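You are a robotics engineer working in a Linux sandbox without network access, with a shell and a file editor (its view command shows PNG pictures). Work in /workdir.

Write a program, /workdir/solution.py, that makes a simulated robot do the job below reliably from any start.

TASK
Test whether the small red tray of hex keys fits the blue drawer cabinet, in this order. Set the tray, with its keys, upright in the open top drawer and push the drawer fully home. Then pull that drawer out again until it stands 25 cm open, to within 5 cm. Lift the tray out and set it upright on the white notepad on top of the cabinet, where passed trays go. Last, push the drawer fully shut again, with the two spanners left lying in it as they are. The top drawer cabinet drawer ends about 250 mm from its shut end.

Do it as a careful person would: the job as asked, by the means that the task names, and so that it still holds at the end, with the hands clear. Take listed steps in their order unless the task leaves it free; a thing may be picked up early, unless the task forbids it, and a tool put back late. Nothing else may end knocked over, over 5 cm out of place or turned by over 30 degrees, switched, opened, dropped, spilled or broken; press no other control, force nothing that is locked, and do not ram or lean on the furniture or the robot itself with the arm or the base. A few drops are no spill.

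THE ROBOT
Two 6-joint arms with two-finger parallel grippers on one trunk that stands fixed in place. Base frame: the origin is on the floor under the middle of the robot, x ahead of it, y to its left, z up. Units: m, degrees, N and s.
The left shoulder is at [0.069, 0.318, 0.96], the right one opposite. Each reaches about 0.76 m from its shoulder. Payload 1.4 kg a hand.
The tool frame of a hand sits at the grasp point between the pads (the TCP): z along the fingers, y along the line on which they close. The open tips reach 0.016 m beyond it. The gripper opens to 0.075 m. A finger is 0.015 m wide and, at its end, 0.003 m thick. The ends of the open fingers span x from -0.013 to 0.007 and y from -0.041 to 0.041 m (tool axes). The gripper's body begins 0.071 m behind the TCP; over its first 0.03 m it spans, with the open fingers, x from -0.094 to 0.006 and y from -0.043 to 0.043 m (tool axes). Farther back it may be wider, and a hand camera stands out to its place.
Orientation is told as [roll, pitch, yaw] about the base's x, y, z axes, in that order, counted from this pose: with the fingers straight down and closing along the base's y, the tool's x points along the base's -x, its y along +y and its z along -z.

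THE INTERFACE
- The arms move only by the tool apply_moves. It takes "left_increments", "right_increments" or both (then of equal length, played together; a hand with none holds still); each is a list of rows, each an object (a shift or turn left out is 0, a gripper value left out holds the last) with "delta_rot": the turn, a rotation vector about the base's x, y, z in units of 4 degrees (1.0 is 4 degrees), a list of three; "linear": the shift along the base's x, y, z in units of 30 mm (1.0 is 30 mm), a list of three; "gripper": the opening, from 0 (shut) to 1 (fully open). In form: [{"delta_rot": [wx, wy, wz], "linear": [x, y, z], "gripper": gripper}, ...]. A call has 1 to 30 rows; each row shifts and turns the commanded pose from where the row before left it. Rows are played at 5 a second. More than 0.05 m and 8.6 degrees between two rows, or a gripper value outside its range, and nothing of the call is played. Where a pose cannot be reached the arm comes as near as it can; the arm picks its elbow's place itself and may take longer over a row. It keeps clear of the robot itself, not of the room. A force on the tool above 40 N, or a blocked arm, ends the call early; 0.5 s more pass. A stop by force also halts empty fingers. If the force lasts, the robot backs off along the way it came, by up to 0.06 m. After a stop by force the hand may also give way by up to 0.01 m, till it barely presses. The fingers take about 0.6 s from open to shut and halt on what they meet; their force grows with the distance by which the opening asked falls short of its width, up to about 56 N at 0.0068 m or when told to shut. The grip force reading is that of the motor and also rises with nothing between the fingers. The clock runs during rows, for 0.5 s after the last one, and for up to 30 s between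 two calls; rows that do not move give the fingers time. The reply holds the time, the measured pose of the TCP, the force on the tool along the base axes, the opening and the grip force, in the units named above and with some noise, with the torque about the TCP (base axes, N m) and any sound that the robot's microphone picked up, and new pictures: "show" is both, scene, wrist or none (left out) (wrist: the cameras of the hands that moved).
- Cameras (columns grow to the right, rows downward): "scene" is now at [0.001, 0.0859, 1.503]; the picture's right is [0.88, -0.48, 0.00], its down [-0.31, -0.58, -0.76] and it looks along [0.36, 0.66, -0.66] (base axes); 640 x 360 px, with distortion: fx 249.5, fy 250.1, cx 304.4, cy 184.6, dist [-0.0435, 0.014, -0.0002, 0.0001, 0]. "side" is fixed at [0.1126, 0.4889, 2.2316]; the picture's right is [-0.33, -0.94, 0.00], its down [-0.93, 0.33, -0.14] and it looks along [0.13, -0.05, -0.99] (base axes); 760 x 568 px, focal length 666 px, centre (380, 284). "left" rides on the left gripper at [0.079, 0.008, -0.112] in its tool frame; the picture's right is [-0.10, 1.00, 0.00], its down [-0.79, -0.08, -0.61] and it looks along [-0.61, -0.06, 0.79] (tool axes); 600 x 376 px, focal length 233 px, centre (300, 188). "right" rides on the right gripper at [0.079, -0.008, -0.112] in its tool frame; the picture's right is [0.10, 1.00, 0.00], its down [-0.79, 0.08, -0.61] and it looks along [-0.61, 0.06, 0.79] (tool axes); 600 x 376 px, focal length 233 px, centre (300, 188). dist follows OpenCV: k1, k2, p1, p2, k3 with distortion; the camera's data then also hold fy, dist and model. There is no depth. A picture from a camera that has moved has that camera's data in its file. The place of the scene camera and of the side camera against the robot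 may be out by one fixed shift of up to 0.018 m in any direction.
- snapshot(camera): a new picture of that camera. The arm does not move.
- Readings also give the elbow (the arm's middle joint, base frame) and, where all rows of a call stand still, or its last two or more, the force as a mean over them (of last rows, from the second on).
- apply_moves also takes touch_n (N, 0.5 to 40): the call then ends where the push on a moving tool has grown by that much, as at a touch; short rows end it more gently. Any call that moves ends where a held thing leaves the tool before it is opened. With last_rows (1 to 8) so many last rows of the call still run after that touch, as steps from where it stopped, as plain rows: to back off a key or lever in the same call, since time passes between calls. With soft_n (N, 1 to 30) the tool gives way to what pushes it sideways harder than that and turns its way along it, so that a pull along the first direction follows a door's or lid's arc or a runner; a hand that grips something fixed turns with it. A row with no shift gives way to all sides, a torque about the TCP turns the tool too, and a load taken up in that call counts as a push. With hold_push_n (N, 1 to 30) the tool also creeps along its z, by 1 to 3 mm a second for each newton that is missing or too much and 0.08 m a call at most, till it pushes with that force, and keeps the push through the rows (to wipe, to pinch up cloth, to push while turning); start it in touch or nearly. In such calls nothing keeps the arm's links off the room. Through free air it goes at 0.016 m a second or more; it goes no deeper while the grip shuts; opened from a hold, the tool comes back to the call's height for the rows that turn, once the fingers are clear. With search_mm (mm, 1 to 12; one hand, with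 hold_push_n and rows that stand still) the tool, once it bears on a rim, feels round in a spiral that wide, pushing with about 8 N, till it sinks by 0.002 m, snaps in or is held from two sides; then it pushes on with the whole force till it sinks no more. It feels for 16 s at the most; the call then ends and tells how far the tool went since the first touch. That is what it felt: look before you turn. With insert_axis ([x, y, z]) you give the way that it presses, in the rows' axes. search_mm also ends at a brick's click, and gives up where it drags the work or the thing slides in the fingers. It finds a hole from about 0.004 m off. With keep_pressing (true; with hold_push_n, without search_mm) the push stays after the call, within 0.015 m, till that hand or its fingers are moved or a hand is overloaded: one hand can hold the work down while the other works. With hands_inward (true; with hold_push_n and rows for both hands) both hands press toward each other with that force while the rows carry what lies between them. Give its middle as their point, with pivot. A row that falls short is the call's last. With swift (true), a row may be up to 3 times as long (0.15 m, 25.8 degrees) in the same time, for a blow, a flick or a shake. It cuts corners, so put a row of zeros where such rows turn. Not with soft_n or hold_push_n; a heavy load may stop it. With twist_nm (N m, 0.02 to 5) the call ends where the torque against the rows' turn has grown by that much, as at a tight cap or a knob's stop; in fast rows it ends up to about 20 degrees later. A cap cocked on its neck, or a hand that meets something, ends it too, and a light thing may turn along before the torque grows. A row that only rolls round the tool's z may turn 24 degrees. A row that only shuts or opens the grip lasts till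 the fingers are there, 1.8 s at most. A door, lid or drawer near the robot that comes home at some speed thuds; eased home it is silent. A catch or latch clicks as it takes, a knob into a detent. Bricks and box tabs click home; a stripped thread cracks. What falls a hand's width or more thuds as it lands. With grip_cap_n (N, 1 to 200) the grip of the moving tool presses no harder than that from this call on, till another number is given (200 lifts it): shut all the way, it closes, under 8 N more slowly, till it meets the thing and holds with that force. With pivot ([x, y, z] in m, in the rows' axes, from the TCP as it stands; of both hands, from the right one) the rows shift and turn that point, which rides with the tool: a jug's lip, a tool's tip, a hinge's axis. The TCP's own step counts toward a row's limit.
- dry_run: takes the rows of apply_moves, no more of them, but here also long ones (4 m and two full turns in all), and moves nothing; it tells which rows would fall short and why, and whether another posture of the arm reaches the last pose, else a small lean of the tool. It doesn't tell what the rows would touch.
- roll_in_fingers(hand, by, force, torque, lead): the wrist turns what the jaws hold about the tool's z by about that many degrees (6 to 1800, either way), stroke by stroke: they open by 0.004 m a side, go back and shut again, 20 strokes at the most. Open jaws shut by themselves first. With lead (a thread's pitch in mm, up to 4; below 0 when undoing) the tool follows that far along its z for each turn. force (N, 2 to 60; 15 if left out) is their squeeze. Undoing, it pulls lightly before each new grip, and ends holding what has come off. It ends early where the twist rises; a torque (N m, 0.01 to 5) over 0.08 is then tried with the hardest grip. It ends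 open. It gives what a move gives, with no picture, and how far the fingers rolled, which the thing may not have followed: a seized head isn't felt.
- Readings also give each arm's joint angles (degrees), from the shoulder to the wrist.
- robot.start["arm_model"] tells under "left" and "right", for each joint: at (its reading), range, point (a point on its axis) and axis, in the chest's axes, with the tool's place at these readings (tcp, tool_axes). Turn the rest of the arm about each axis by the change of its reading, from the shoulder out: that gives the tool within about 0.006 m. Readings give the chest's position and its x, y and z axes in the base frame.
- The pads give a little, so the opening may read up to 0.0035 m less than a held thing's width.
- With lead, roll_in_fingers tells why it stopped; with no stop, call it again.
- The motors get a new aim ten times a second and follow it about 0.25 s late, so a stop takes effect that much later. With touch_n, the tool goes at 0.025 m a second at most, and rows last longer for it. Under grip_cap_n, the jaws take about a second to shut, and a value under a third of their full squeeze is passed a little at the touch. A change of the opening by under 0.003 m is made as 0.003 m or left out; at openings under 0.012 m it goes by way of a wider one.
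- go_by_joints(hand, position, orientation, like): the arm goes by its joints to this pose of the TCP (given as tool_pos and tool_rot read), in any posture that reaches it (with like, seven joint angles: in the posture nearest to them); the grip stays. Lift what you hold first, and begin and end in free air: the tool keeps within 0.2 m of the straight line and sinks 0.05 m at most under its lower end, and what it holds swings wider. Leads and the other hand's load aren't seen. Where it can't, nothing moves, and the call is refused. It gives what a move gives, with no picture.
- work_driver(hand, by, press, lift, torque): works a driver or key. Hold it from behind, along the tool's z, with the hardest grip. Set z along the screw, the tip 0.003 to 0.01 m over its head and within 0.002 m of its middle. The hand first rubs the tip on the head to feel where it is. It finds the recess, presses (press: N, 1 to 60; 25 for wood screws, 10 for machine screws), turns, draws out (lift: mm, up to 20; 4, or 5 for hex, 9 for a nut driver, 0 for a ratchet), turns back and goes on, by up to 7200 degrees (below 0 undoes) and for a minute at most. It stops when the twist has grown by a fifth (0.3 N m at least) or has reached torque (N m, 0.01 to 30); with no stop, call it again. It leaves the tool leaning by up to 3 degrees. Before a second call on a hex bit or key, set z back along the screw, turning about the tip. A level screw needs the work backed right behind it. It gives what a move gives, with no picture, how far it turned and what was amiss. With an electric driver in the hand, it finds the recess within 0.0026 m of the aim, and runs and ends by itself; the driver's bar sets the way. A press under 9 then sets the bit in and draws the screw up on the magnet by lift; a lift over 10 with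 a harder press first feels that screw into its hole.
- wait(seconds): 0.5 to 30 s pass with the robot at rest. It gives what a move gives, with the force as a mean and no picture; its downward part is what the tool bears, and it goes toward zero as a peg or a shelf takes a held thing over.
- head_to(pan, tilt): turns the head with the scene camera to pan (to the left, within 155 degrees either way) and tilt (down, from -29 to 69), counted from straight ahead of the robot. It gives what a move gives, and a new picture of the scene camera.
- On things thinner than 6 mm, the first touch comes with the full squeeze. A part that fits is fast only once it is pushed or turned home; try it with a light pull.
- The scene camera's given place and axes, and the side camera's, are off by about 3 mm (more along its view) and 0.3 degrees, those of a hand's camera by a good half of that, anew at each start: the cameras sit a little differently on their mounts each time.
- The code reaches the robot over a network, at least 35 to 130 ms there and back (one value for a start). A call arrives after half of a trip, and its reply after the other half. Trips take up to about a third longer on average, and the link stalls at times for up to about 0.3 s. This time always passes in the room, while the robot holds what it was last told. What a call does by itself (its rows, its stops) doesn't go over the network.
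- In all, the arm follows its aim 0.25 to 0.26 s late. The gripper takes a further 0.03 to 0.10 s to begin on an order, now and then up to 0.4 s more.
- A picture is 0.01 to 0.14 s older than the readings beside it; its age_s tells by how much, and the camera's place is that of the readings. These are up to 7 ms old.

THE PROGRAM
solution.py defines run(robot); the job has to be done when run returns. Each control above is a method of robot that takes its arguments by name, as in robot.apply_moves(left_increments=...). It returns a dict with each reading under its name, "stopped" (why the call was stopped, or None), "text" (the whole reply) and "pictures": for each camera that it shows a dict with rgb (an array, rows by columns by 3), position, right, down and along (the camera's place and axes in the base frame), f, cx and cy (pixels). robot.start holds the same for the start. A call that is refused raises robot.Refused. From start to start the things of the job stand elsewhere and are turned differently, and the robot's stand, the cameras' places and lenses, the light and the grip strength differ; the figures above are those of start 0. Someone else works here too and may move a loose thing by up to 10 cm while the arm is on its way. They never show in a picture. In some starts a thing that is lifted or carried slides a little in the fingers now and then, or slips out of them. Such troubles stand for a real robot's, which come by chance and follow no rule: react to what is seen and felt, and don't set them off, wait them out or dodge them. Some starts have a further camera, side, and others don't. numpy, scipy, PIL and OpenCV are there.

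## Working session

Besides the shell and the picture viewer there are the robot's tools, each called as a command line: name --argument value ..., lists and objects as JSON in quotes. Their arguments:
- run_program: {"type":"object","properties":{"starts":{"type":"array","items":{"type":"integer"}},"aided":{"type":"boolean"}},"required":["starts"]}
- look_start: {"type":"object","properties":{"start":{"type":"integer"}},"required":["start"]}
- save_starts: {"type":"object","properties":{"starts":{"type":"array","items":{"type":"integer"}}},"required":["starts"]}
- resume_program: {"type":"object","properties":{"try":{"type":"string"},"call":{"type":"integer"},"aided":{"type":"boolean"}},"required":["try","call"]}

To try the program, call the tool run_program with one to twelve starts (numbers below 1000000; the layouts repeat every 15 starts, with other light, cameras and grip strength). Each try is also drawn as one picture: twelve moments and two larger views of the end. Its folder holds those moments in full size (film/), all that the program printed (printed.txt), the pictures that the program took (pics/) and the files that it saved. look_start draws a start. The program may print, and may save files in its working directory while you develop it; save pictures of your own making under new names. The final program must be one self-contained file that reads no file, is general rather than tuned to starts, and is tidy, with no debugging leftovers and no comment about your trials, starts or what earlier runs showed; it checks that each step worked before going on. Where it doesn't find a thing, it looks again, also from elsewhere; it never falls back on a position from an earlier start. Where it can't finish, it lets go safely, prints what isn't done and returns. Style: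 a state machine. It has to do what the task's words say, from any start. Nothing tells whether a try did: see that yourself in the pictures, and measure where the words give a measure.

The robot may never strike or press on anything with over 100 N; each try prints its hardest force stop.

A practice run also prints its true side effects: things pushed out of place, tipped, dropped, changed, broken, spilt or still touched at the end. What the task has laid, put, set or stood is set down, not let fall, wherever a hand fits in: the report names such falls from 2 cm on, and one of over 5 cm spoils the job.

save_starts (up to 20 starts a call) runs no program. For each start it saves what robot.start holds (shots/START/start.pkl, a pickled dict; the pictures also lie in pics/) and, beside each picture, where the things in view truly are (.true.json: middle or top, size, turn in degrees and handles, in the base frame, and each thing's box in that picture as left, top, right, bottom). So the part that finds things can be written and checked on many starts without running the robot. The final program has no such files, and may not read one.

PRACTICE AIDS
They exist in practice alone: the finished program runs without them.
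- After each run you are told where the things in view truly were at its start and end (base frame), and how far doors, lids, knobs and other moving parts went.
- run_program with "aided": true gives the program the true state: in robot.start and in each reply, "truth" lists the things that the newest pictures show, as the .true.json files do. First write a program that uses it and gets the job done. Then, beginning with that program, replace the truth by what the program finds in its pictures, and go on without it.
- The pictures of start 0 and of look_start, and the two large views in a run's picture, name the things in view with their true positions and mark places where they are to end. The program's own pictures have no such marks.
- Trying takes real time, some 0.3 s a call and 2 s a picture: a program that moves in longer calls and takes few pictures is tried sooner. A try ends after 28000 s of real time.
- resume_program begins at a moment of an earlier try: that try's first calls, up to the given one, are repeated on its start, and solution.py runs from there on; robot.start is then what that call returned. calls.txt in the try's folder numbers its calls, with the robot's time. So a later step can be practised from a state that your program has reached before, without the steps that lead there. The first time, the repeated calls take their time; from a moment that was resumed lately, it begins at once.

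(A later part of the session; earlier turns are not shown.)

```bash
cd /workdir && cat src/c_see.py
```

```text
# ---------------------------------------------------------------------------------------------------------
# Seeing: the things are coloured boxes. Templates find them, then their outlines are fitted to the pictures.
# ---------------------------------------------------------------------------------------------------------
def camera_pose(picture):
    axes = np.column_stack([picture["right"], picture["down"], picture["along"]])
    return frame(picture["position"], Rotation.from_matrix(axes).as_matrix())


class View:
    """One picture, its colour maps and its camera."""

    def __init__(self, picture):
        self.pose = camera_pose(picture)
        self.focal = np.array([picture["f"], picture.get("fy", picture["f"])])
        self.centre = np.array([picture["cx"], picture["cy"]]) - 0.5
        self.dist = np.zeros(5) if picture.get("dist") is None else np.array(picture["dist"], float)
        rgb = picture["rgb"].astype(np.float32)
        self.size = np.array(rgb.shape[1::-1])
        shares = (rgb + 8) / (rgb.mean(2, keepdims=True) + 8)
        rgb /= np.median(shares[np.ptp(shares, axis=2) <= np.percentile(np.ptp(shares, axis=2), 60)], axis=0)
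        r, g, b = rgb.transpose(2, 0, 1)
        self.maps = {"red": np.maximum(r - g, 0), "blue": np.maximum(b - r, 0), "white": rgb.min(2)}
        r, g, b = cv2.GaussianBlur(rgb, (0, 0), 0.8).transpose(2, 0, 1)
        self.light = (r + g + b) / 3
        self.red = (r - np.maximum(g, b)) / (r + g + 30) > 0.14
        self.blue = (b - r) / (b + r + 30) > 0.14
        self.hidden = np.zeros(self.light.shape, np.uint8)

    def bend(self, xy):
        k1, k2, p1, p2, k3 = self.dist
        x, y = xy[..., 0], xy[..., 1]
        r2 = np.minimum(x * x + y * y, 4.0)
        g = 1 + r2 * (k1 + r2 * (k2 + r2 * k3))
        return np.stack([x * g + 2 * p1 * x * y + p2 * (r2 + 2 * x * x),
                         y * g + p1 * (r2 + 2 * y * y) + 2 * p2 * x * y], -1)

    def project(self, points, pose=None):
        local = apply(invert(self.pose if pose is None else pose), points)
        return self.bend(local[..., :2] / np.maximum(local[..., 2:], 1e-4)) * self.focal + self.centre

    def rays(self, pixels):
        xy = seen = (pixels - self.centre) / self.focal
        for _ in range(8):
            xy = xy + seen - self.bend(xy)
        return unit(vector(xy[..., 0], xy[..., 1], 1) @ self.pose[:3, :3].T)

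    @staticmethod
    def sample(image, pixels, order=1):
        return ndimage.map_coordinates(image, [pixels[..., 1], pixels[..., 0]], order=order, output=np.float32)

    def shows(self, pixels):
        return ((pixels > 2) & (pixels < self.size - 3)).all(-1) & (self.sample(self.hidden, pixels, 0) == 0)

    def hide(self, points, margin):
        """Marks the convex shape of these points, and some pixels round it, as covered by the robot."""
        points = points[apply(invert(self.pose), points)[:, 2] > 0.01]
        if len(points):
            hull = cv2.convexHull(np.clip(self.project(points), -5000, 5000).astype(np.int32))
            cv2.fillConvexPoly(self.hidden, hull, 1)
            cv2.polylines(self.hidden, [hull], True, 1, 2 * int(margin))

    def cast(self, boxes, rays):
        """How far each ray goes, and the colour that it meets."""
        distances = np.array([box.hit(place_of(self.pose), rays) for box in boxes])
        nearest = distances.min(0)
        return nearest, np.where(np.isfinite(nearest), np.array([box.colour for box in boxes])[distances.argmin(0)], "")


class Plan:
    """A view laid flat on a level rectangle, as seen from above."""

    def __init__(self, view, pose, xs, ys, z, cell, boxes=()):
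        self.view, self.pose, self.z, self.cell = view, pose, z, cell
        self.x, self.y = np.meshgrid(np.arange(*xs, cell), np.arange(*ys, cell), indexing="ij")
        points = apply(pose, vector(self.x, self.y, z).reshape(-1, 3))
        self.pixels = view.project(points).reshape(self.x.shape + (2,))
        self.seen = view.shows(self.pixels)
        if boxes:
            sight = points - place_of(view.pose)
            self.seen &= (view.cast(boxes, unit(sight))[0] > length(sight) - 0.005).reshape(self.x.shape)

    def of(self, image):
        return self.view.sample(image.astype(np.float32), self.pixels) * self.seen

    def match(self, layers, reach, yaws):
        """The best score and pose of a template. Each layer pairs a map with the template's weights at x and y."""
        steps = np.arange(-int(reach / self.cell), int(reach / self.cell) + 1) * self.cell
        points = vector(*np.meshgrid(steps, steps, indexing="ij"), 0)
        best = (-np.inf, None)
        for yaw in yaws:
            x, y, _ = np.moveaxis(points @ turn(2, yaw), -1, 0)
            score = sum(cv2.filter2D(np.float32(image), -1, np.float32(weights(x, y)), borderType=cv2.BORDER_CONSTANT)
                        for image, weights in layers)
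            at = np.unravel_index(score.argmax(), score.shape)
            if score[at] > best[0]:
                best = (score[at], self.pose @ flat(self.x[at], self.y[at], 0, yaw))
        return best


def band(x, y, size, inner, outer):
    """Weights that sum to one, between two distances outside the edge of a centred rectangle."""
    outside = np.maximum(np.abs(x) - size[0] / 2, np.abs(y) - size[1] / 2)
    inside = (outside > inner) & (outside <= outer)
    return inside / inside.sum()


def search_cabinet(view):
    """The cabinet's top is a rectangle with a blue border and no blue within. Its front faces the robot."""
    plan = Plan(view, np.eye(4), (-0.6, 1.4), (-1.4, 1.4), (TOP_Z + RIM_Z) / 2, 0.008)
    blue, size = ndimage.maximum_filter(plan.of(view.blue), 3), (2 * HALF_WIDTH, DEPTH)
    score, pose = plan.match([(blue, lambda x, y: band(x, y, size, -0.012, 0) - band(x, y, size, -0.08, -0.035))],
                             0.43, range(0, 180, 2))
    if score < 0.4:
        return None
    return pose @ flat(0, 0, 0, 0 if invert(pose)[1, 3] < 0 else 180) @ frame([0, -DEPTH / 2, 0])


def search_opening(view, cabinet):
    """The opening at which the drawer best explains where the picture is blue."""
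    plan = Plan(view, cabinet, (-FRONT_HALF, FRONT_HALF), (-TRAVEL - 0.1, 0.02), FRONT_Z[1], 0.006)
    pixels = plan.pixels[::4][plan.seen[::4]]
    rays, blue = view.rays(pixels), view.sample(view.blue.astype(np.uint8), pixels, 0) > 0

    def score(opening):
        colour = view.cast(cabinet_boxes(cabinet) + drawer_boxes(cabinet @ frame([0, -opening, 0])), rays)[1]
        plain = np.isin(colour, ("dark", "metal", ""))
        return np.where(blue, 1, -1)[colour == "blue"].sum() + np.where(blue, -1, 0.05)[plain].sum()

    return max(np.arange(0, TRAVEL + 0.001, 0.005), key=score)


def search_pad(view, cabinet):
    """A white rectangle with a red binding at one end. Red on the white may be the tray."""
    plan = Plan(view, cabinet, (-HALF_WIDTH, HALF_WIDTH), (0, DEPTH), TOP_Z + PAD[2], 0.003)
    if not plan.seen.any():
        return None
    mat, red = np.median(plan.of(view.light)[plan.seen]), plan.of(view.red)
    white = plan.of((view.light > 1.4 * mat + 35) & ~view.red & ~view.blue)

    def sheet(x, y):
        return band(x, y + BINDING / 2, PAD[:2] - [0, BINDING], -1, 0)

    def binding(x, y):
        return band(x, y - (PAD[1] - BINDING) / 2, (PAD[0], BINDING), -1, 0)

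    score, pose = plan.match([(white, lambda x, y: sheet(x, y) - 0.3 * binding(x, y) - band(x, y, PAD, 0.004, 0.014)),
                              (red, lambda x, y: 0.4 * sheet(x, y) + 0.3 * binding(x, y))], 0.11, range(0, 360, 4))
    return shifted(pose, TOP_Z * UP) if score > 0.55 else None


def search_tray(view, cabinet, boxes):
    """A red rectangle on the cabinet's top or on the drawer's floor, other than the notepad's binding."""
    found = []
    solid = cv2.morphologyEx(view.red.astype(np.uint8), cv2.MORPH_CLOSE, np.ones((7, 7), np.uint8))
    rows, columns = np.nonzero(solid)
    on_binding = view.cast(boxes, view.rays(np.column_stack([columns, rows])))[1] == "red"
    solid[rows[on_binding], columns[on_binding]] = 0
    for z, half, ys in ((TOP_Z, HALF_WIDTH, (-0.02, DEPTH)), (FLOOR_Z, INSIDE_HALF, (-TRAVEL, 0.1))):
        plan = Plan(view, cabinet, (-half, half), ys, z + 0.012, 0.003, boxes)
        score, pose = plan.match([(plan.of(solid), lambda x, y: band(x, y, TRAY, -1, 0) - band(x, y, TRAY, 0.008, 0.02))],
                                 0.1, range(0, 180, 4))
        found.append((score, shifted(pose, z * UP)))
    score, pose = max(found, key=lambda pair: pair[0])
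    return pose if score > 0.45 else None


def clutter_map(view, drawer, boxes):
    """A function that tells, for points, how likely something lies on the drawer's floor there."""
    plan = Plan(view, drawer, (-INSIDE_HALF, INSIDE_HALF), (0, TRAVEL), FLOOR_Z + 0.005, 0.004, boxes)
    light = cv2.medianBlur(view.light, 3)
    busy = plan.of(np.abs(view.light - cv2.medianBlur(np.uint8(np.clip(light, 0, 255)), 15)) > 6 + 0.12 * light)
    inner = ndimage.binary_erosion(plan.seen, iterations=3)
    likely = np.where(inner, ndimage.gaussian_filter(busy * inner, 2), 0.02)

    def at(points):
        cells = (apply(invert(drawer), points)[..., :2] + [INSIDE_HALF, 0]) / plan.cell
        return ndimage.map_coordinates(likely, np.moveaxis(cells, -1, 0), order=1, mode="nearest")

    return at


def outline(view, boxes):
    """Visible points where red, white or blue ends: the points, their parts, colours and outward pixel normals."""
    points, tangents, corners, radii, parts = [], [], [], [], []
    for box, axis, a, b in itertools.product(boxes, range(3), (-1, 1), (-1, 1)):
        size, (i, j) = box.high - box.low, ((axis + 1) % 3, (axis + 2) % 3)
        count = max(2, int(size[axis] / (0.003 if box.part in ("tray", "pad") else 0.008)))
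        f = np.zeros((count, 3))
        f[:, axis], f[:, i], f[:, j] = np.linspace(-0.9, 0.9, count), a, b
        points.append(apply(box.pose, (box.low + box.high + f * size) / 2))
        tangents += [box.pose[:3, axis]] * count
        corners += [box.pose[:3, [i, j]].T] * count
        radii += [0 if box.part != "tray" else 0.005 if axis == 2 else 0.003 if f[0, 2] < 0 else 0.0015] * count
        parts += [box.part] * count
    points = np.vstack(points)
    lowest = np.where(np.array(parts) == "cabinet", BEAM_Z, FRONT_Z[0]) - 0.001
    keep = (points[:, 2] > lowest) & view.shows(view.project(points))
    points, tangents, corners, radii, parts = (np.array(a)[keep] for a in (points, tangents, corners, radii, parts))
    sight = points - place_of(view.pose)
    across = unit(np.cross(sight, tangents))
    (depth_a, side_a), (depth_b, side_b), (_, far_a), (_, far_b) = (
        view.cast(boxes, unit(sight) + s * across) for s in (3e-4, -3e-4, 2 / view.focal[0], -2 / view.focal[0]))
    usable = np.abs(np.minimum(depth_a, depth_b) - length(sight)) < 0.003
    usable &= (side_a != side_b) & (side_a == far_a) & (side_b == far_b) & (side_a != "mixed") & (side_b != "mixed")
    colours = np.full(len(points), "", "U5")
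    for name in ("blue", "white", "red"):
        colours[usable & ((side_a == name) | (side_b == name))] = name
    across *= np.where(side_b == colours, 1, -1)[:, None]
    points -= across * (radii * (np.abs(dot(corners, across[:, None])).sum(1) - 1))[:, None]
    normals = unit(view.project(points + 1e-4 * across) - view.project(points))
    return tuple(a[colours != ""] for a in (points, parts, colours, normals))


EDGE_STEP = {"red": 3.5, "blue": 3.5, "white": 12.0}


def best_shift(view, pixels, colours, normals, spread):
    """The shift in the picture, of about this spread in pixels, that lays an outline on edges of its colours."""
    shifts = np.column_stack(grid(*[np.linspace(-2.5, 2.5, 41) * spread] * 2))
    score = np.zeros(len(shifts))
    for name in set(colours):
        chosen = np.flatnonzero(colours == name)[::3]
        smooth = cv2.GaussianBlur(view.maps[name], (0, 0), 2.5)
        at, out = pixels[chosen, None] + shifts, 2 * normals[chosen, None]
        fall = view.sample(smooth, at - out, 0) - view.sample(smooth, at + out, 0)
        score += (np.clip(fall / (3 * EDGE_STEP[name]), -0.5, 1) * view.shows(at)).sum(0)
    return shifts[(3 * score / len(pixels) - 0.02 * (length(shifts) / spread) ** 2).argmax()]


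def find_edges(view, pixels, colours, normals, reach):
    """Where each colour really ends along its normal, within reach pixels; NaN where it does not."""
    steps = np.arange(-reach - 2, reach + 2.01, 0.25)
    lines = pixels[:, None] + steps[:, None] * normals[:, None]
    levels = np.zeros(lines.shape[:2], np.float32)
    for name in set(colours):
        levels[colours == name] = view.sample(view.maps[name], lines[colours == name]) / EDGE_STEP[name]
    fall = -4 * ndimage.gaussian_filter1d(levels, 3.2, axis=1, order=1)
    best = (fall * np.exp(-0.5 * (steps / reach) ** 2)).argmax(1)
    rows = np.arange(len(best))
    good = (fall[rows, best] > 1) & view.shows(lines[rows, best]) & (np.abs(steps[best]) <= reach)
    return np.where(good[:, None], lines[rows, best], np.nan)


class Belief:
    """One Gaussian over where the things are and by how much the cameras and the working arm's readings are off.

    Each entry has six numbers: a shift and a turn from its anchor frame, or an angle for each joint."""

    NAMES = ("cabinet", "drawer", "tray", "pad", "head", "lens", "offsets", "play")
    PLAY = np.array([0.25, 0.5, 0.5, 0.7, 0.6, 0.6])

    def __init__(self):
        self.slots = {name: slice(6 * i, 6 * i + 6) for i, name in enumerate(self.NAMES)}
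        self.mean, self.cov = np.zeros(6 * len(self.NAMES)), np.zeros((6 * len(self.NAMES),) * 2)
        self.anchors, self.arm, self.holding, self.last_q = {}, None, False, FOLDED
        self.loosen("head", [0.01, 0.01, 0.007, 0.3, 0.3, 0.3])
        self.loosen("lens", [0.001, 0.001, 0.0015, 0.2, 0.2, 0.2])
        self.loosen("offsets", [1.0, 1.5, 1.5, 2.0, 2.0, 2.0])
        self.loosen("play", self.PLAY)
        self.mean[self.slots["offsets"]] = [0, 0.7, 0, 1.5, 0, 0]

    def loosen(self, name, spread):
        self.cov[self.slots[name], self.slots[name]] += np.diag(np.square(spread))

    def put(self, name, anchor, spread):
        """Starts afresh with a thing: the drawer's anchor is in the cabinet's frame, a held tray's in the tool's."""
        slot = self.slots[name]
        self.anchors[name], self.mean[slot], self.cov[slot], self.cov[:, slot] = anchor, 0, 0, 0
        self.loosen(name, spread)

    def deviation(self, name, x):
        values = x[self.slots[name]]
        return frame(values[:3], Rotation.from_rotvec(values[3:], degrees=True).as_matrix())

    def arm_error(self, x):
        return x[self.slots["offsets"]] + x[self.slots["play"]]

    def tool(self, x):
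        return self.arm.forward(self.arm.q - self.arm.error + self.arm_error(x))

    def pose(self, name, x=None):
        x = self.mean if x is None else x
        pose = self.anchors[name] @ self.deviation(name, x)
        if name == "drawer":
            return self.pose("cabinet", x) @ pose
        return self.tool(x) @ pose if name == "tray" and self.holding else pose

    def boxes(self, *names, x=None):
        return [box for name in names or SHAPES if name in self.anchors for box in SHAPES[name](self.pose(name, x))]

    def head_camera(self, given, x):
        error = self.deviation("head", x)
        return shifted(given, place_of(error)) @ frame(rotation=error[:3, :3])

    def note_motion(self):
        """The play and sag of the joints change as the arm moves, so what was known of them fades."""
        kept = 0.95 * np.exp(-np.abs(self.arm.q - self.last_q).max() / 40)
        slot, self.last_q = self.slots["play"], self.arm.q
        self.mean[slot] *= kept
        self.cov[slot] *= kept
        self.cov[:, slot] *= kept
        self.loosen("play", self.PLAY * np.sqrt(1 - kept ** 2))

    def fit(self, view, camera, needed, spread):
        """Fits the outlines to a view whose pose is camera(x). Gives the share of each part's outline that was found.

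        The belief changes only if the needed parts were found."""
        values, vectors = np.linalg.eigh(self.cov)
        root = (vectors * np.sqrt(np.abs(values)))[:, values > 1e-10]
        z = np.zeros(root.shape[1])
        for reach in (8, 6, 4, 3, 2):
            x = self.mean + root @ z
            view.pose = camera(x)
            points, parts, colours, normals = outline(view, self.boxes(x=x))
            if len(points) < 10:
                return {}
            pixels, groups = view.project(points), {str(name): parts == name for name in set(parts)}
            if not z.any():
                pixels += best_shift(view, pixels, colours, normals, spread)
                for group in (groups[name] for name in ("tray", "pad") if np.sum(groups.get(name, 0)) > 20):
                    pixels[group] += best_shift(view, pixels[group], colours[group], normals[group], spread / 2)
            found = find_edges(view, pixels, colours, normals, reach)
            noise = reach / 4 + 0.0005 * view.focal[0] / length(points - place_of(view.pose))
            share = sum(group * min(1, 25 / group.sum()) for group in groups.values()) * np.isfinite(found[:, 0])
            local = {name: apply(invert(self.pose(name, x)), points[group]) for name, group in groups.items()}

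            def misfit(z):
                x = self.mean + root @ z
                for name, group in groups.items():
                    points[group] = apply(self.pose(name, x), local[name])
                return np.nan_to_num(dot(view.project(points, camera(x)) - found, normals) / noise, nan=9)

            misses = misfit(z)
            slopes = np.column_stack([misfit(z + step) - misses for step in 0.01 * np.eye(len(z))]) / 0.01
            change, left = np.zeros(len(z)), misses if z.any() else np.zeros(len(misses))
            for _ in range(6):
                weighted = slopes.T * share / (1 + left ** 2)
                information = np.eye(len(z)) + weighted @ slopes
                change = -np.linalg.solve(information, weighted @ misses + z)
                left = misses + slopes @ change
            z = z + change
        shares = {name: np.mean(np.abs(left[group]) < 1.5) for name, group in groups.items() if group.sum() >= 15}
        if all(shares.get(name, 0) > 0.5 for name in needed):
            self.mean, self.cov = self.mean + root @ z, root @ np.linalg.solve(information, root.T)
        return shares
```

```bash
cd /workdir && cat src/d_plan.py src/e_job.py
```

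```text
# ---------------------------------------------------------------------------------------------------------
# Planning. A grip is the tool's pose in the tray's frame, with the fingers leaning along the tray's x or y.
# ---------------------------------------------------------------------------------------------------------
HALF_TURNS = flat(0, 0, 0, np.array([0, 180]))
GRIP_HEIGHT, PINCH_HEIGHT, PINCH_GAP = 0.003, 0.008, 0.018
CARRY_Z = TOP_Z + PAD[2] + 0.022
HOVER = (0.035, 0.025)
PUSH_Z, RAIL_BITE, STAND_OFF = 0.862, 0.022, 0.04
ON_PAD = 0.012


def width_grips():
    """Grips across the tray's width, and how much each one adds to the reach of upright fingers."""
    back, lean = grid((0.0, 0.022, 0.04), (10, 25, 35, 43, 50))
    return hand_pose(FINGER_CORNER, vector(-back, 0, GRIP_HEIGHT), 0, lean), back + 0.0045 * lean


def wall_grips():
    """Pinches of an end wall."""
    end, lean = grid((-1, 1), (10, 25, 35, 43, 50))
    return hand_pose(FINGER_CORNER, vector(end * (TRAY[0] - TRAY_WALL) / 2, 0, PINCH_HEIGHT), 90, lean)


def tray_points(margin=0.0):
    x, y = grid(*(np.linspace(-1, 1, count) * (size / 2 + margin) for size, count in zip(TRAY, (13, 7))))
    return vector(x, y, 0)


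def resting(tray, pad):
    """The tray as it comes to lie at this place on the cabinet's top, where the notepad may bear it."""
    points = tray_points(-0.003)
    on_pad = (np.abs(apply(invert(pad) @ levelled(tray, TOP_Z), points)[:, :2]) < PAD[:2] / 2).all(1)
    a, b, z = linprog([0, 0, 1], -(points + UP), -PAD[2] * on_pad, bounds=(None, None)).x
    return levelled(tray, TOP_Z + z) @ frame(rotation=turn(1, -np.degrees(a)) @ turn(0, np.degrees(b)))


def raised(tools, tray_z, heights):
    return np.stack([shifted(tools, (z - tray_z) * UP) for z in heights], -3)


def comfort(ease, room):
    """Higher is better; minus infinity where the arm cannot reach or has no room."""
    return np.where((ease > 0.004) & (room > 0.005), np.minimum(ease, 0.02) + 2 * np.minimum(room, 0.016), -np.inf)


def grip_comfort(arm, boxes, trays, grips):
    """For each tray pose and grip, how well the hand can come down to the tray and lift it above the cabinet."""
    tools, z = trays[..., None, :, :] @ grips, trays[..., 2, 3].mean()
    heights = np.linspace(z, CARRY_Z, 2 if z > BEAM_Z else 5)
    return comfort(*arm.margins(np.concatenate([raised(tools, z, heights), backed(tools, *HOVER)[..., None, :, :]], -3),
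                                boxes))


def first_carry(arm, boxes, scores, tray, goals, grips, heights):
    """The best-scored (half turn, goal, grip) whose way across is free too."""
    for index in np.argsort(-scores, axis=None)[:60]:
        half, goal, grip = np.unravel_index(index, scores.shape)
        if not np.isfinite(scores[half, goal, grip]):
            break
        ends = tray @ HALF_TURNS[half], goals[goal]
        way = blend(*(levelled(pose, z) @ grips[grip] for pose, z in zip(ends, heights)), 10)
        if np.isfinite(comfort(*arm.margins(way[None], boxes))[0]):
            return HALF_TURNS[half] @ grips[grip], goals[goal] @ HALF_TURNS[half]
    return None


def plan_stowing(arm, boxes, tray, drawer, opening, clutter):
    """A grip and a bare spot of the drawer from where the tray can later be taken with a long reach."""
    grips, gain = width_grips()
    x, y, yaw = grid(np.arange(-0.24, 0.25, 0.02), np.arange(0.06, opening - 0.04, 0.015), np.arange(0, 360, 15))
    spots = flat(x, y, FLOOR_Z, yaw)
    corners = apply(spots, tray_points(0.018))
    inside = (np.abs(corners[..., 0]) < INSIDE_HALF) & (corners[..., 1] > FRONT_THICK + 0.01)
    spots = drawer @ spots[(inside & (corners[..., 1] < min(opening, TEST_OPENING))).all(1)]
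    spots = spots[np.abs(wrap(yaw_of(spots) - bearing(place_of(spots) - arm.base))) < 50]
    if not len(spots):
        return None
    here, there = grip_comfort(arm, boxes, tray @ HALF_TURNS, grips), grip_comfort(arm, boxes, spots, grips)
    covered = np.vstack([tray_points(0.015), tray_points()[:35] - [0.06, 0, 0]])
    worth = (there + 0.5 * gain).max(1) - 1.5 * clutter(apply(spots, covered)).mean(1)
    worth -= 0.04 * length(place_of(spots) - place_of(tray))
    scores = here[:, None] + (there + worth[:, None]) + 0.15 * grips[:, 0, 3]
    return first_carry(arm, boxes, scores, tray, spots, grips, (CARRY_Z, CARRY_Z))


def plan_turning(arm, boxes, tray, cabinet, pad):
    """A pinch and a nearby place on the top where the tray lies better for a grip across its width."""
    x, y, yaw = grid(np.arange(-0.08, 0.081, 0.02), np.arange(-0.08, 0.081, 0.02), np.arange(-75, 76, 15))
    goals = shifted(tray, vector(x, y, 0)) @ flat(0, 0, 0, yaw)
    corners = apply(invert(cabinet) @ goals, tray_points(0.012))
    free = ((np.abs(corners[..., 0]) < HALF_WIDTH - RIM) & (corners[..., 1] > 0)).all(1)
    free &= (distance_to(pad_boxes(pad), apply(goals, tray_points())) > 0.015).all(1)
    if not free.any():
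        return None
    goals, effort = goals[free], (0.1 * np.hypot(x, y) + 0.0001 * np.abs(yaw))[free]
    goals, pinches = np.concatenate([goals, goals @ HALF_TURNS[1]]), wall_grips()
    afterwards = grip_comfort(arm, boxes, goals, width_grips()[0]).reshape(2, len(effort), -1).max((0, 2))
    scores = grip_comfort(arm, boxes, tray @ HALF_TURNS, pinches)[:, None] + grip_comfort(arm, boxes, goals, pinches)
    scores += np.tile(2 * afterwards - effort, 2)[:, None]
    scores[0, len(effort):] = scores[1, :len(effort)] = -np.inf
    return first_carry(arm, boxes, scores, tray, goals, pinches, [tray[2, 3] + 0.003] * 2)


def plan_passing(arm, boxes, tray, pad, grips):
    """A grip and a place as near to the notepad's middle as the arm reaches, with the tray pointing at the middle."""
    yaw, short = grid(bearing(place_of(pad) - arm.base) + np.arange(-40, 41, 5), np.arange(0, 0.12, 0.004))
    goals = flat(pad[0, 3], pad[1, 3], TOP_Z + PAD[2], yaw) @ frame(vector(-short, 0, 0))
    askew = np.abs(wrap(yaw - yaw_of(pad) - 90, 180))
    there = comfort(*arm.margins(raised(goals[:, None] @ grips, TOP_Z + PAD[2], TOP_Z + PAD[2] + np.array([0, 0.012])), boxes))
    there -= (3 * short + 0.0002 * askew)[:, None]
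    here = grip_comfort(arm, boxes, tray @ HALF_TURNS, grips)
    return first_carry(arm, boxes, here[:, None] + there, tray, goals, grips, (CARRY_Z, TOP_Z + PAD[2] + 0.012))


def plan_nudge(arm, boxes, points, heading):
    """The turn of the shut hand with which its fingertips best follow these points toward a heading."""
    aside, lean, roll = grid((-15, 0, 15), (45, 52, 58, 63), (-90, 90))
    tools = hand_pose(FINGER_END, points, (heading + aside)[:, None], lean[:, None], roll[:, None])
    turning = np.abs(arm.inverse(tools[:, 0])[:, 5] - arm.q[5])
    scores = comfort(*arm.margins(tools, boxes, 0.0)) - 0.0005 * np.abs(aside) - 0.0001 * turning
    return tools[scores.argmax(), 0, :3, :3] if np.isfinite(scores.max()) else None


def plan_drawer_hand(arm, boxes, cabinet, opening):
    """The level hand's poses, in the drawer's frame, for pushing on the front and for gripping the rail."""
    x, aside, roll = grid(np.arange(-0.24, 0.25, 0.03), np.arange(-45, 46, 5), (-90, 90))
    push = hand_pose(FINGER_END, vector(x, 0, PUSH_Z), 90 + aside, 90, roll)
    grip = shifted(push, [0, RAIL_BITE - RAIL_OUT, np.mean(RAIL_Z) - PUSH_Z])
    scores = -0.0008 * np.abs(aside) - 0.03 * np.abs(x)
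    for out in np.linspace(0, max(opening, TEST_OPENING), 3):
        drawer = cabinet @ frame([0, -out, 0])
        for tools, gap in ((push, 0.0), (grip, FULL_GAP)):
            poses = drawer @ np.stack([tools, shifted(tools, [0, -STAND_OFF - 0.01, 0])], 1)
            ease, room = arm.margins(poses, boxes + drawer_boxes(drawer), gap)
            scores = scores + comfort(ease - 0.004, room - 0.004) / 3
    if not np.isfinite(scores.max()):
        raise Trouble("the drawer's front is out of reach")
    return push[scores.argmax()], grip[scores.argmax()]


# ---------------------------------------------------------------------------------------------------------
# The job
# ---------------------------------------------------------------------------------------------------------
class State(enum.Enum):
    FOLD = "fold the arms"
    LOOK = "find the cabinet, the tray and the notepad"
    STOW = "set the tray in the drawer"
    PUSH = "push the drawer home"
    PULL = "pull the drawer out"
    PASS = "set the tray on the notepad"
    NUDGE = "slide the tray to the notepad's middle"
    DONE = "done"


class Job:
    """Every action leads back to LOOK, which checks what was achieved and chooses what comes next."""

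    MOST_TRIES = {State.LOOK: 40, State.PUSH: 6, State.PULL: 5}
    HEAD_SWEEP = [(pan, 38) for pan in (0, 55, -55, 110, -110)]

    def __init__(self, robot):
        self.robot, self.belief = robot, Belief()
        self.arms = [Arm(robot, side) for side in ("left", "right")]
        self.arm = None
        self.mount = None
        self.clutter = None
        self.stowed = self.tested = self.reopened = False
        self.tries = dict.fromkeys(State, 0)

    def run(self):
        actions = {State.FOLD: self.fold, State.LOOK: self.look, State.STOW: self.stow, State.PUSH: self.push,
                   State.PULL: self.pull, State.PASS: self.pass_tray, State.NUDGE: self.nudge}
        state = State.FOLD
        while state is not State.DONE:
            self.tries[state] += 1
            if self.tries[state] > self.MOST_TRIES.get(state, 7):
                print(f"Not done: could not {state.value}, so the job ends there.")
                return
            try:
                state = actions[state]() or State.LOOK
            except (Trouble, self.robot.Refused) as trouble:
                print(f"While trying to {state.value}: {trouble}.")
                self.let_go()
                state = State.LOOK
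        print("Done: the tray fits the drawer and stands on the notepad, and the drawer is shut.")

    # What is known

    @property
    def opening(self):
        return -(invert(self.belief.pose("cabinet")) @ self.belief.pose("drawer"))[1, 3]

    def obstacles(self, *names):
        boxes = TRUNK + [Box(frame(arm.base), [-0.2, -0.16, -0.1], [0.2, 0.16, 0.35])
                         for arm in self.arms if arm is not self.arm]
        return boxes + self.belief.boxes("cabinet", *names) + room_boxes(self.belief.pose("cabinet"))

    def off_pad_middle(self):
        return length((place_of(self.belief.pose("tray")) - place_of(self.belief.pose("pad")))[:2])

    def lay_tray(self, pose, spread, turn_spread):
        """Believes the tray to lie at about this place, on whatever bears it there."""
        if pose[2, 3] < BEAM_Z:
            pose, rocking = levelled(pose, FLOOR_Z), 0.3
        elif "pad" in self.belief.anchors and distance_to(self.belief.boxes("pad"), apply(pose, tray_points())).min() < 0.02:
            pose, rocking = resting(pose, self.belief.pose("pad")), 1.5
        else:
            pose, rocking = levelled(pose, TOP_Z), 0.2
        self.belief.holding = False
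        self.belief.put("tray", pose, [spread, spread, 0.001 * rocking, rocking, rocking, turn_spread])

    # Looking

    def hand_look(self, *needed):
        """Corrects the belief, and with it the arm's posture, by a picture of the hand camera."""
        arm, belief = self.arm, self.belief
        view = View(self.robot.snapshot(camera=arm.side)["pictures"][arm.side])
        tool = view.pose @ invert(self.mount)
        for points in (finger_points(arm.gap, 1), finger_points(arm.gap, -1), PALM_POINTS):
            view.hide(apply(tool, points), 2)
        belief.note_motion()
        spread = 4 + 3 * np.sqrt(np.diag(belief.cov)[belief.slots["offsets"]]).max()
        shares = belief.fit(view, lambda x: belief.tool(x) @ self.mount @ belief.deviation("lens", x), needed, spread)
        arm.error = belief.arm_error(belief.mean)
        for name in needed:
            if shares.get(name, 0) <= 0.5:
                raise Trouble(f"the hand camera does not show the {name} where it was")

    def head_view(self, pan_tilt=None):
        """A picture of the head's camera, and a function that fits the belief to it and tells if a part was found."""
        reply = self.robot.head_to(pan=pan_tilt[0], tilt=pan_tilt[1]) if pan_tilt else self.robot.snapshot(camera="scene")
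        view = View(reply["pictures"]["scene"])
        given = view.pose
        for arm in self.arms:
            tool, joints, motor = arm.chain(arm.q)
            for link in zip(joints, joints[1:] + [motor]):
                view.hide(np.array(link), 0.045 * view.focal[0] / length(link[1] - place_of(given)))
            hand = [PALM_POINTS, HAND_BALLS[:, :3], finger_points(arm.gap, 1), finger_points(arm.gap, -1)]
            view.hide(np.vstack([motor, apply(tool, np.vstack(hand))]), 8)
        view.pose = self.belief.head_camera(given, self.belief.mean)

        def shows(name):
            shares = self.belief.fit(view, lambda x: self.belief.head_camera(given, x), [name], 2)
            view.pose = self.belief.head_camera(given, self.belief.mean)
            return shares.get(name, 0) > 0.6

        return view, shows

    def find_cabinet(self):
        """Searches with the head, and leaves it turned to the cabinet."""
        for pan_tilt in [None] + self.HEAD_SWEEP:
            view, _ = self.head_view(pan_tilt)
            cabinet = search_cabinet(view)
            if cabinet is None:
                continue
            sight = apply(cabinet, [[0.05, 0, TOP_Z]])[0] - place_of(view.pose)
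            view, shows = self.head_view((float(bearing(sight)), float(np.degrees(np.arcsin(-unit(sight)[2])))))
            self.belief.put("cabinet", cabinet, [0.03, 0.03, 0, 0, 0, 3])
            self.belief.put("drawer", frame([0, -search_opening(view, cabinet), 0]), [0, 0.02, 0, 0, 0, 0])
            if shows("cabinet"):
                return
            self.belief.anchors.clear()
        raise Trouble("the cabinet is not in sight")

    def find_things(self):
        """Finds the drawer, the notepad and the tray anew. Gives the names of those that do not show."""
        belief, missing = self.belief, []
        view, shows = self.head_view()
        cabinet = belief.pose("cabinet")
        earlier = {name: belief.pose(name) for name in ("pad", "tray") if name in belief.anchors}
        for name in earlier:
            del belief.anchors[name]
        belief.put("drawer", frame([0, -search_opening(view, cabinet), 0]), [0, 0.01, 0, 0, 0, 0])
        if not shows("drawer"):
            missing.append("drawer")
        searches = {"pad": lambda: search_pad(view, cabinet), "tray": lambda: search_tray(view, cabinet, belief.boxes())}
        for name, search in searches.items():
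            for pose in (search(), earlier.get(name)):
                if pose is None:
                    continue
                if name == "pad":
                    belief.put(name, pose, [0.008, 0.008, 0, 0, 0, 5])
                else:
                    self.lay_tray(pose, 0.008, 5)
                if shows(name):
                    break
                del belief.anchors[name]
            else:
                missing.append(name)
        self.clutter = clutter_map(view, belief.pose("drawer"), belief.boxes("cabinet", "drawer"))
        return missing

    # Moving

    def stand_aside(self, swing):
        """Folds the working arm, out of the head's sight of the cabinet."""
        outward = np.sign(self.arm.base[1])
        self.arm.travel(FOLDED + [outward * swing, 0, 0, 0, 0, 0], self.obstacles("drawer", "pad", "tray"))

    def check_hold(self, width):
        if abs(self.arm.gap - width) > 0.008 or self.arm.gap < 0.0005:
            raise Trouble("the fingers do not hold the tray")

    def take(self, grip, gap, width):
        """Comes down to the tray, looking at each stage, and grips it."""
        arm, belief = self.arm, self.belief
        arm.set_gap(gap)
        arm.travel(arm.inverse(backed(belief.pose("tray") @ grip, *HOVER)), self.obstacles("drawer", "pad", "tray"))
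        for back, up in (HOVER, (0.012, 0.016), (0, 0)):
            for _ in range(4):
                arm.settle(backed(belief.pose("tray") @ grip, back, up))
                belief.loosen("tray", [0.002, 0.002, 0, 0, 0, 1])
                self.hand_look("tray")
                miss = place_of(invert(backed(belief.pose("tray") @ grip, back, up)) @ arm.pose)
                if back == HOVER[0] or (abs(miss[1]) < 0.002 and length(miss) < 0.003):
                    break
        if length(miss) > 0.006:
            raise Trouble("the fingers do not get round the tray")
        held = invert(arm.pose) @ belief.pose("tray")
        arm.set_gap(0.0)
        self.check_hold(width)
        belief.put("tray", held, [0.002, 0.002, 0.002, 1, 2, 2])
        belief.holding = True

    def grip_now(self, grip):
        """The grip as it now is, where the tray has slid in the fingers."""
        self.belief.loosen("tray", [0.003, 0.002, 0.002, 1, 3, 1])
        self.hand_look("tray")
        seen = invert(self.belief.pose("tray")) @ self.arm.pose
        swivel = bearing(seen[:3, 1]) - bearing(grip[:3, 1])
        return frame(apply(seen, [FINGER_CORNER])[0], turn(2, swivel) @ grip[:3, :3]) @ frame(-FINGER_CORNER)

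    def set_down(self, goal, grip):
        """Lowers the tray till it is borne, opens the fingers and takes the hand away."""
        arm = self.arm
        arm.glide(shifted(goal @ grip, -0.008 * UP), speed=0.008, touch=4)
        tray = self.belief.pose("tray")
        arm.set_gap(FULL_GAP if arm.gap > 0.03 else PINCH_GAP)
        self.lay_tray(tray, 0.005, 3)
        arm.glide(backed(arm.pose, 0.01, 0.02), backed(arm.pose, *HOVER), speed=0.04)

    def carry(self, grip, goal):
        arm, width = self.arm, self.arm.gap
        arm.glide(levelled(self.belief.pose("tray"), CARRY_Z) @ grip, speed=0.06)
        self.check_hold(width)
        grip = self.grip_now(grip)
        above = shifted(goal, 0.012 * UP)
        arm.glide(levelled(goal, CARRY_Z if goal[2, 3] < BEAM_Z else above[2, 3]) @ grip)
        arm.settle(above @ grip, within=0.003)
        self.check_hold(width)
        self.set_down(goal, self.grip_now(grip))

    def let_go(self):
        """After trouble: opens the fingers and backs away."""
        arm = self.arm
        if arm is None:
            return
        try:
            if self.belief.holding:
                arm.glide(shifted(arm.pose, -0.03 * UP), speed=0.01, touch=4)
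                tray = self.belief.pose("tray")
                self.lay_tray(tray, 0.02, 10)
            if arm.gap > 0.001 and arm.gap_asked == 0:
                arm.set_gap(min(FULL_GAP, arm.gap + 0.02))
            arm.glide(backed(arm.pose, 0.03), speed=0.04)
        except (Trouble, self.robot.Refused) as trouble:
            print(f"While letting go: {trouble}.")

    # The states

    def fold(self):
        """Lifts each hand straight out of whatever it hangs in, then draws it in."""
        for arm in self.arms:
            lifts = [shifted(arm.pose, height * UP) for height in np.arange(0.02, 0.12, 0.01)]
            arm.glide(max((pose for pose in lifts if arm.ease(pose) > 0.008), key=lambda pose: pose[2, 3], default=arm.pose))
            drawn_in = FOLDED + arm.q * [1, 0, 0, 0, 0, 0]
            aside = FOLDED + [np.sign(arm.base[1]) * 50, 0, 0, 0, 0, 0]
            arm.follow(np.vstack([np.linspace(arm.q, drawn_in, 20), np.linspace(drawn_in, aside, 20)]), speed=0.17)

    def look(self):
        belief = self.belief
        if self.arm is None:
            self.find_cabinet()
            middle = apply(belief.pose("cabinet"), [[0.1, 0.1, TOP_Z]])[0]
            self.arm = belief.arm = min(self.arms, key=lambda arm: length(arm.base - middle))
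            self.arm.error = belief.arm_error(belief.mean)
            self.mount = (invert(Arm(self.robot, self.arm.side).read_pose)
                          @ camera_pose(self.robot.start["pictures"][self.arm.side]))
        for swing in (50, 110, 0):
            self.stand_aside(swing)
            missing = self.find_things()
            if self.stowed and self.opening < TEST_OPENING - 0.05 and "tray" in missing:
                missing.remove("tray")
            if not missing:
                return self.next_state()
        raise Trouble(f"the {' and the '.join(missing)} cannot be seen")

    def next_state(self):
        shut, open_enough = self.opening < 0.005, abs(self.opening - TEST_OPENING) < 0.025
        if "tray" in self.belief.anchors:
            self.stowed = self.belief.pose("tray")[2, 3] < BEAM_Z
        if not self.tested:
            if not self.stowed:
                return State.STOW if self.opening > TEST_OPENING - 0.05 else State.PULL
            if not shut:
                return State.PUSH
            self.tested = True
        self.reopened |= open_enough
        if not self.reopened or (self.stowed and not open_enough):
            return State.PULL
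        if self.off_pad_middle() > ON_PAD:
            borne = self.belief.pose("tray")[2, 3] > TOP_Z + 0.001
            return State.NUDGE if borne else State.PASS
        return State.DONE if shut else State.PUSH

    def turn_tray(self):
        """Slides the tray round by an end wall, to where the hand can take it by its sides."""
        belief = self.belief
        plan = plan_turning(self.arm, self.obstacles("drawer", "pad"), *map(belief.pose, ("tray", "cabinet", "pad")))
        if plan is None:
            raise Trouble("the tray is out of reach")
        grip, goal = plan
        self.take(grip, PINCH_GAP, TRAY_WALL)
        self.arm.glide(*(levelled(pose, goal[2, 3] + 0.003) @ grip for pose in (belief.pose("tray"), goal)), speed=0.03)
        self.set_down(goal, grip)

    def stow(self):
        belief = self.belief
        plan = plan_stowing(self.arm, self.obstacles("drawer", "pad"), belief.pose("tray"), belief.pose("drawer"),
                            self.opening, self.clutter)
        if plan is None:
            return self.turn_tray()
        self.take(plan[0], FULL_GAP, TRAY[1])
        self.carry(*plan)

    def push(self):
        arm, belief = self.arm, self.belief
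        cabinet, away = belief.pose("cabinet"), frame([0, -STAND_OFF, 0])
        push, _ = plan_drawer_hand(arm, self.obstacles(), cabinet, self.opening)
        arm.set_gap(0.0)
        arm.travel(arm.inverse(belief.pose("drawer") @ away @ push), self.obstacles("drawer", "pad", "tray"))
        self.hand_look()
        cabinet = belief.pose("cabinet")
        arm.settle(belief.pose("drawer") @ away @ push, within=0.003)
        if self.opening > 0.03:
            arm.glide(belief.pose("drawer") @ push, speed=0.04)
            arm.glide(cabinet @ frame([0, -0.03, 0]) @ push, speed=0.06)
        belief.put("drawer", np.eye(4), [0, 0.02, 0, 0, 0, 0])
        if self.stowed:
            belief.anchors.pop("tray", None)
        arm.glide(cabinet @ frame([0, 0.03, 0]) @ push, speed=0.015, touch=10)
        arm.glide(cabinet @ away @ push, speed=0.05)

    def pull(self):
        arm, belief = self.arm, self.belief
        away = frame([0, -STAND_OFF, 0])
        _, grip = plan_drawer_hand(arm, self.obstacles(), belief.pose("cabinet"), self.opening)
        arm.set_gap(FULL_GAP)
        arm.travel(arm.inverse(belief.pose("drawer") @ away @ grip), self.obstacles("drawer", "pad", "tray"))
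        self.hand_look()
        arm.settle(belief.pose("drawer") @ away @ grip, within=0.003)
        arm.settle(belief.pose("drawer") @ grip, within=0.003)
        arm.set_gap(0.0)
        if abs(arm.gap - np.ptp(RAIL_Z)) > 0.008:
            raise Trouble("the fingers do not hold the rail")
        out = -belief.pose("cabinet")[:3, 1]
        arm.glide(shifted(arm.pose, (TEST_OPENING - self.opening) * out), speed=0.05)
        belief.put("drawer", frame([0, -TEST_OPENING, 0]), [0, 0.02, 0, 0, 0, 0])
        arm.set_gap(FULL_GAP)
        arm.glide(shifted(arm.pose, STAND_OFF * out), speed=0.05)

    def pass_tray(self):
        belief = self.belief
        plan = plan_passing(self.arm, self.obstacles("drawer", "pad"), belief.pose("tray"), belief.pose("pad"),
                            width_grips()[0])
        if plan is None:
            return self.turn_tray()
        self.take(plan[0], FULL_GAP, TRAY[1])
        self.carry(*plan)

    def nudge(self):
        """Pushes the tray's near end with the shut fingertips, in short strokes that steer it to the middle."""
        arm, belief, axes = self.arm, self.belief, None
        arm.set_gap(0.0)
        for _ in range(8):
            tray = belief.pose("tray")
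            tray = tray @ HALF_TURNS[int(dot(tray[:3, 0], place_of(tray) - arm.base) < 0)]
            ahead, aside = place_of(invert(tray) @ belief.pose("pad"))[:2]
            if ahead < 0.005:
                break
            steer = np.clip(aside / max(ahead, 0.02), -0.4, 0.4)
            contact = np.array([-TRAY[0] / 2, -0.04 * steer, 0.012])
            way = unit(np.array([1, steer, 0]))
            start, end, last = apply(tray, contact + np.outer([-0.012, min(ahead, 0.022), ahead], way))
            last[2] = TOP_Z + PAD[2] + contact[2]
            if axes is None:
                axes = plan_nudge(arm, self.obstacles("drawer", "pad"), np.array([start, last]), yaw_of(tray))
                if axes is None:
                    raise Trouble("the notepad's middle is out of reach")
                above = backed(frame(start, axes) @ frame(-FINGER_END), 0.02, 0.02)
                arm.travel(arm.inverse(above), self.obstacles("drawer", "pad", "tray"))
                self.hand_look("tray", "pad")
                continue
            start, end = frame([start, end], axes) @ frame(-FINGER_END)
            arm.settle(start, within=0.002)
            arm.glide(end, speed=0.02)
            self.lay_tray(shifted(belief.pose("tray"), min(ahead, 0.022) * tray[:3, :3] @ way), 0.006, 5)
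            belief.loosen("pad", [0.001, 0.001, 0, 0, 0, 0.5])
            self.hand_look("tray", "pad")
        arm.glide(backed(arm.pose, 0.03, 0.02), speed=0.04)


def run(robot):
    Job(robot).run()
```

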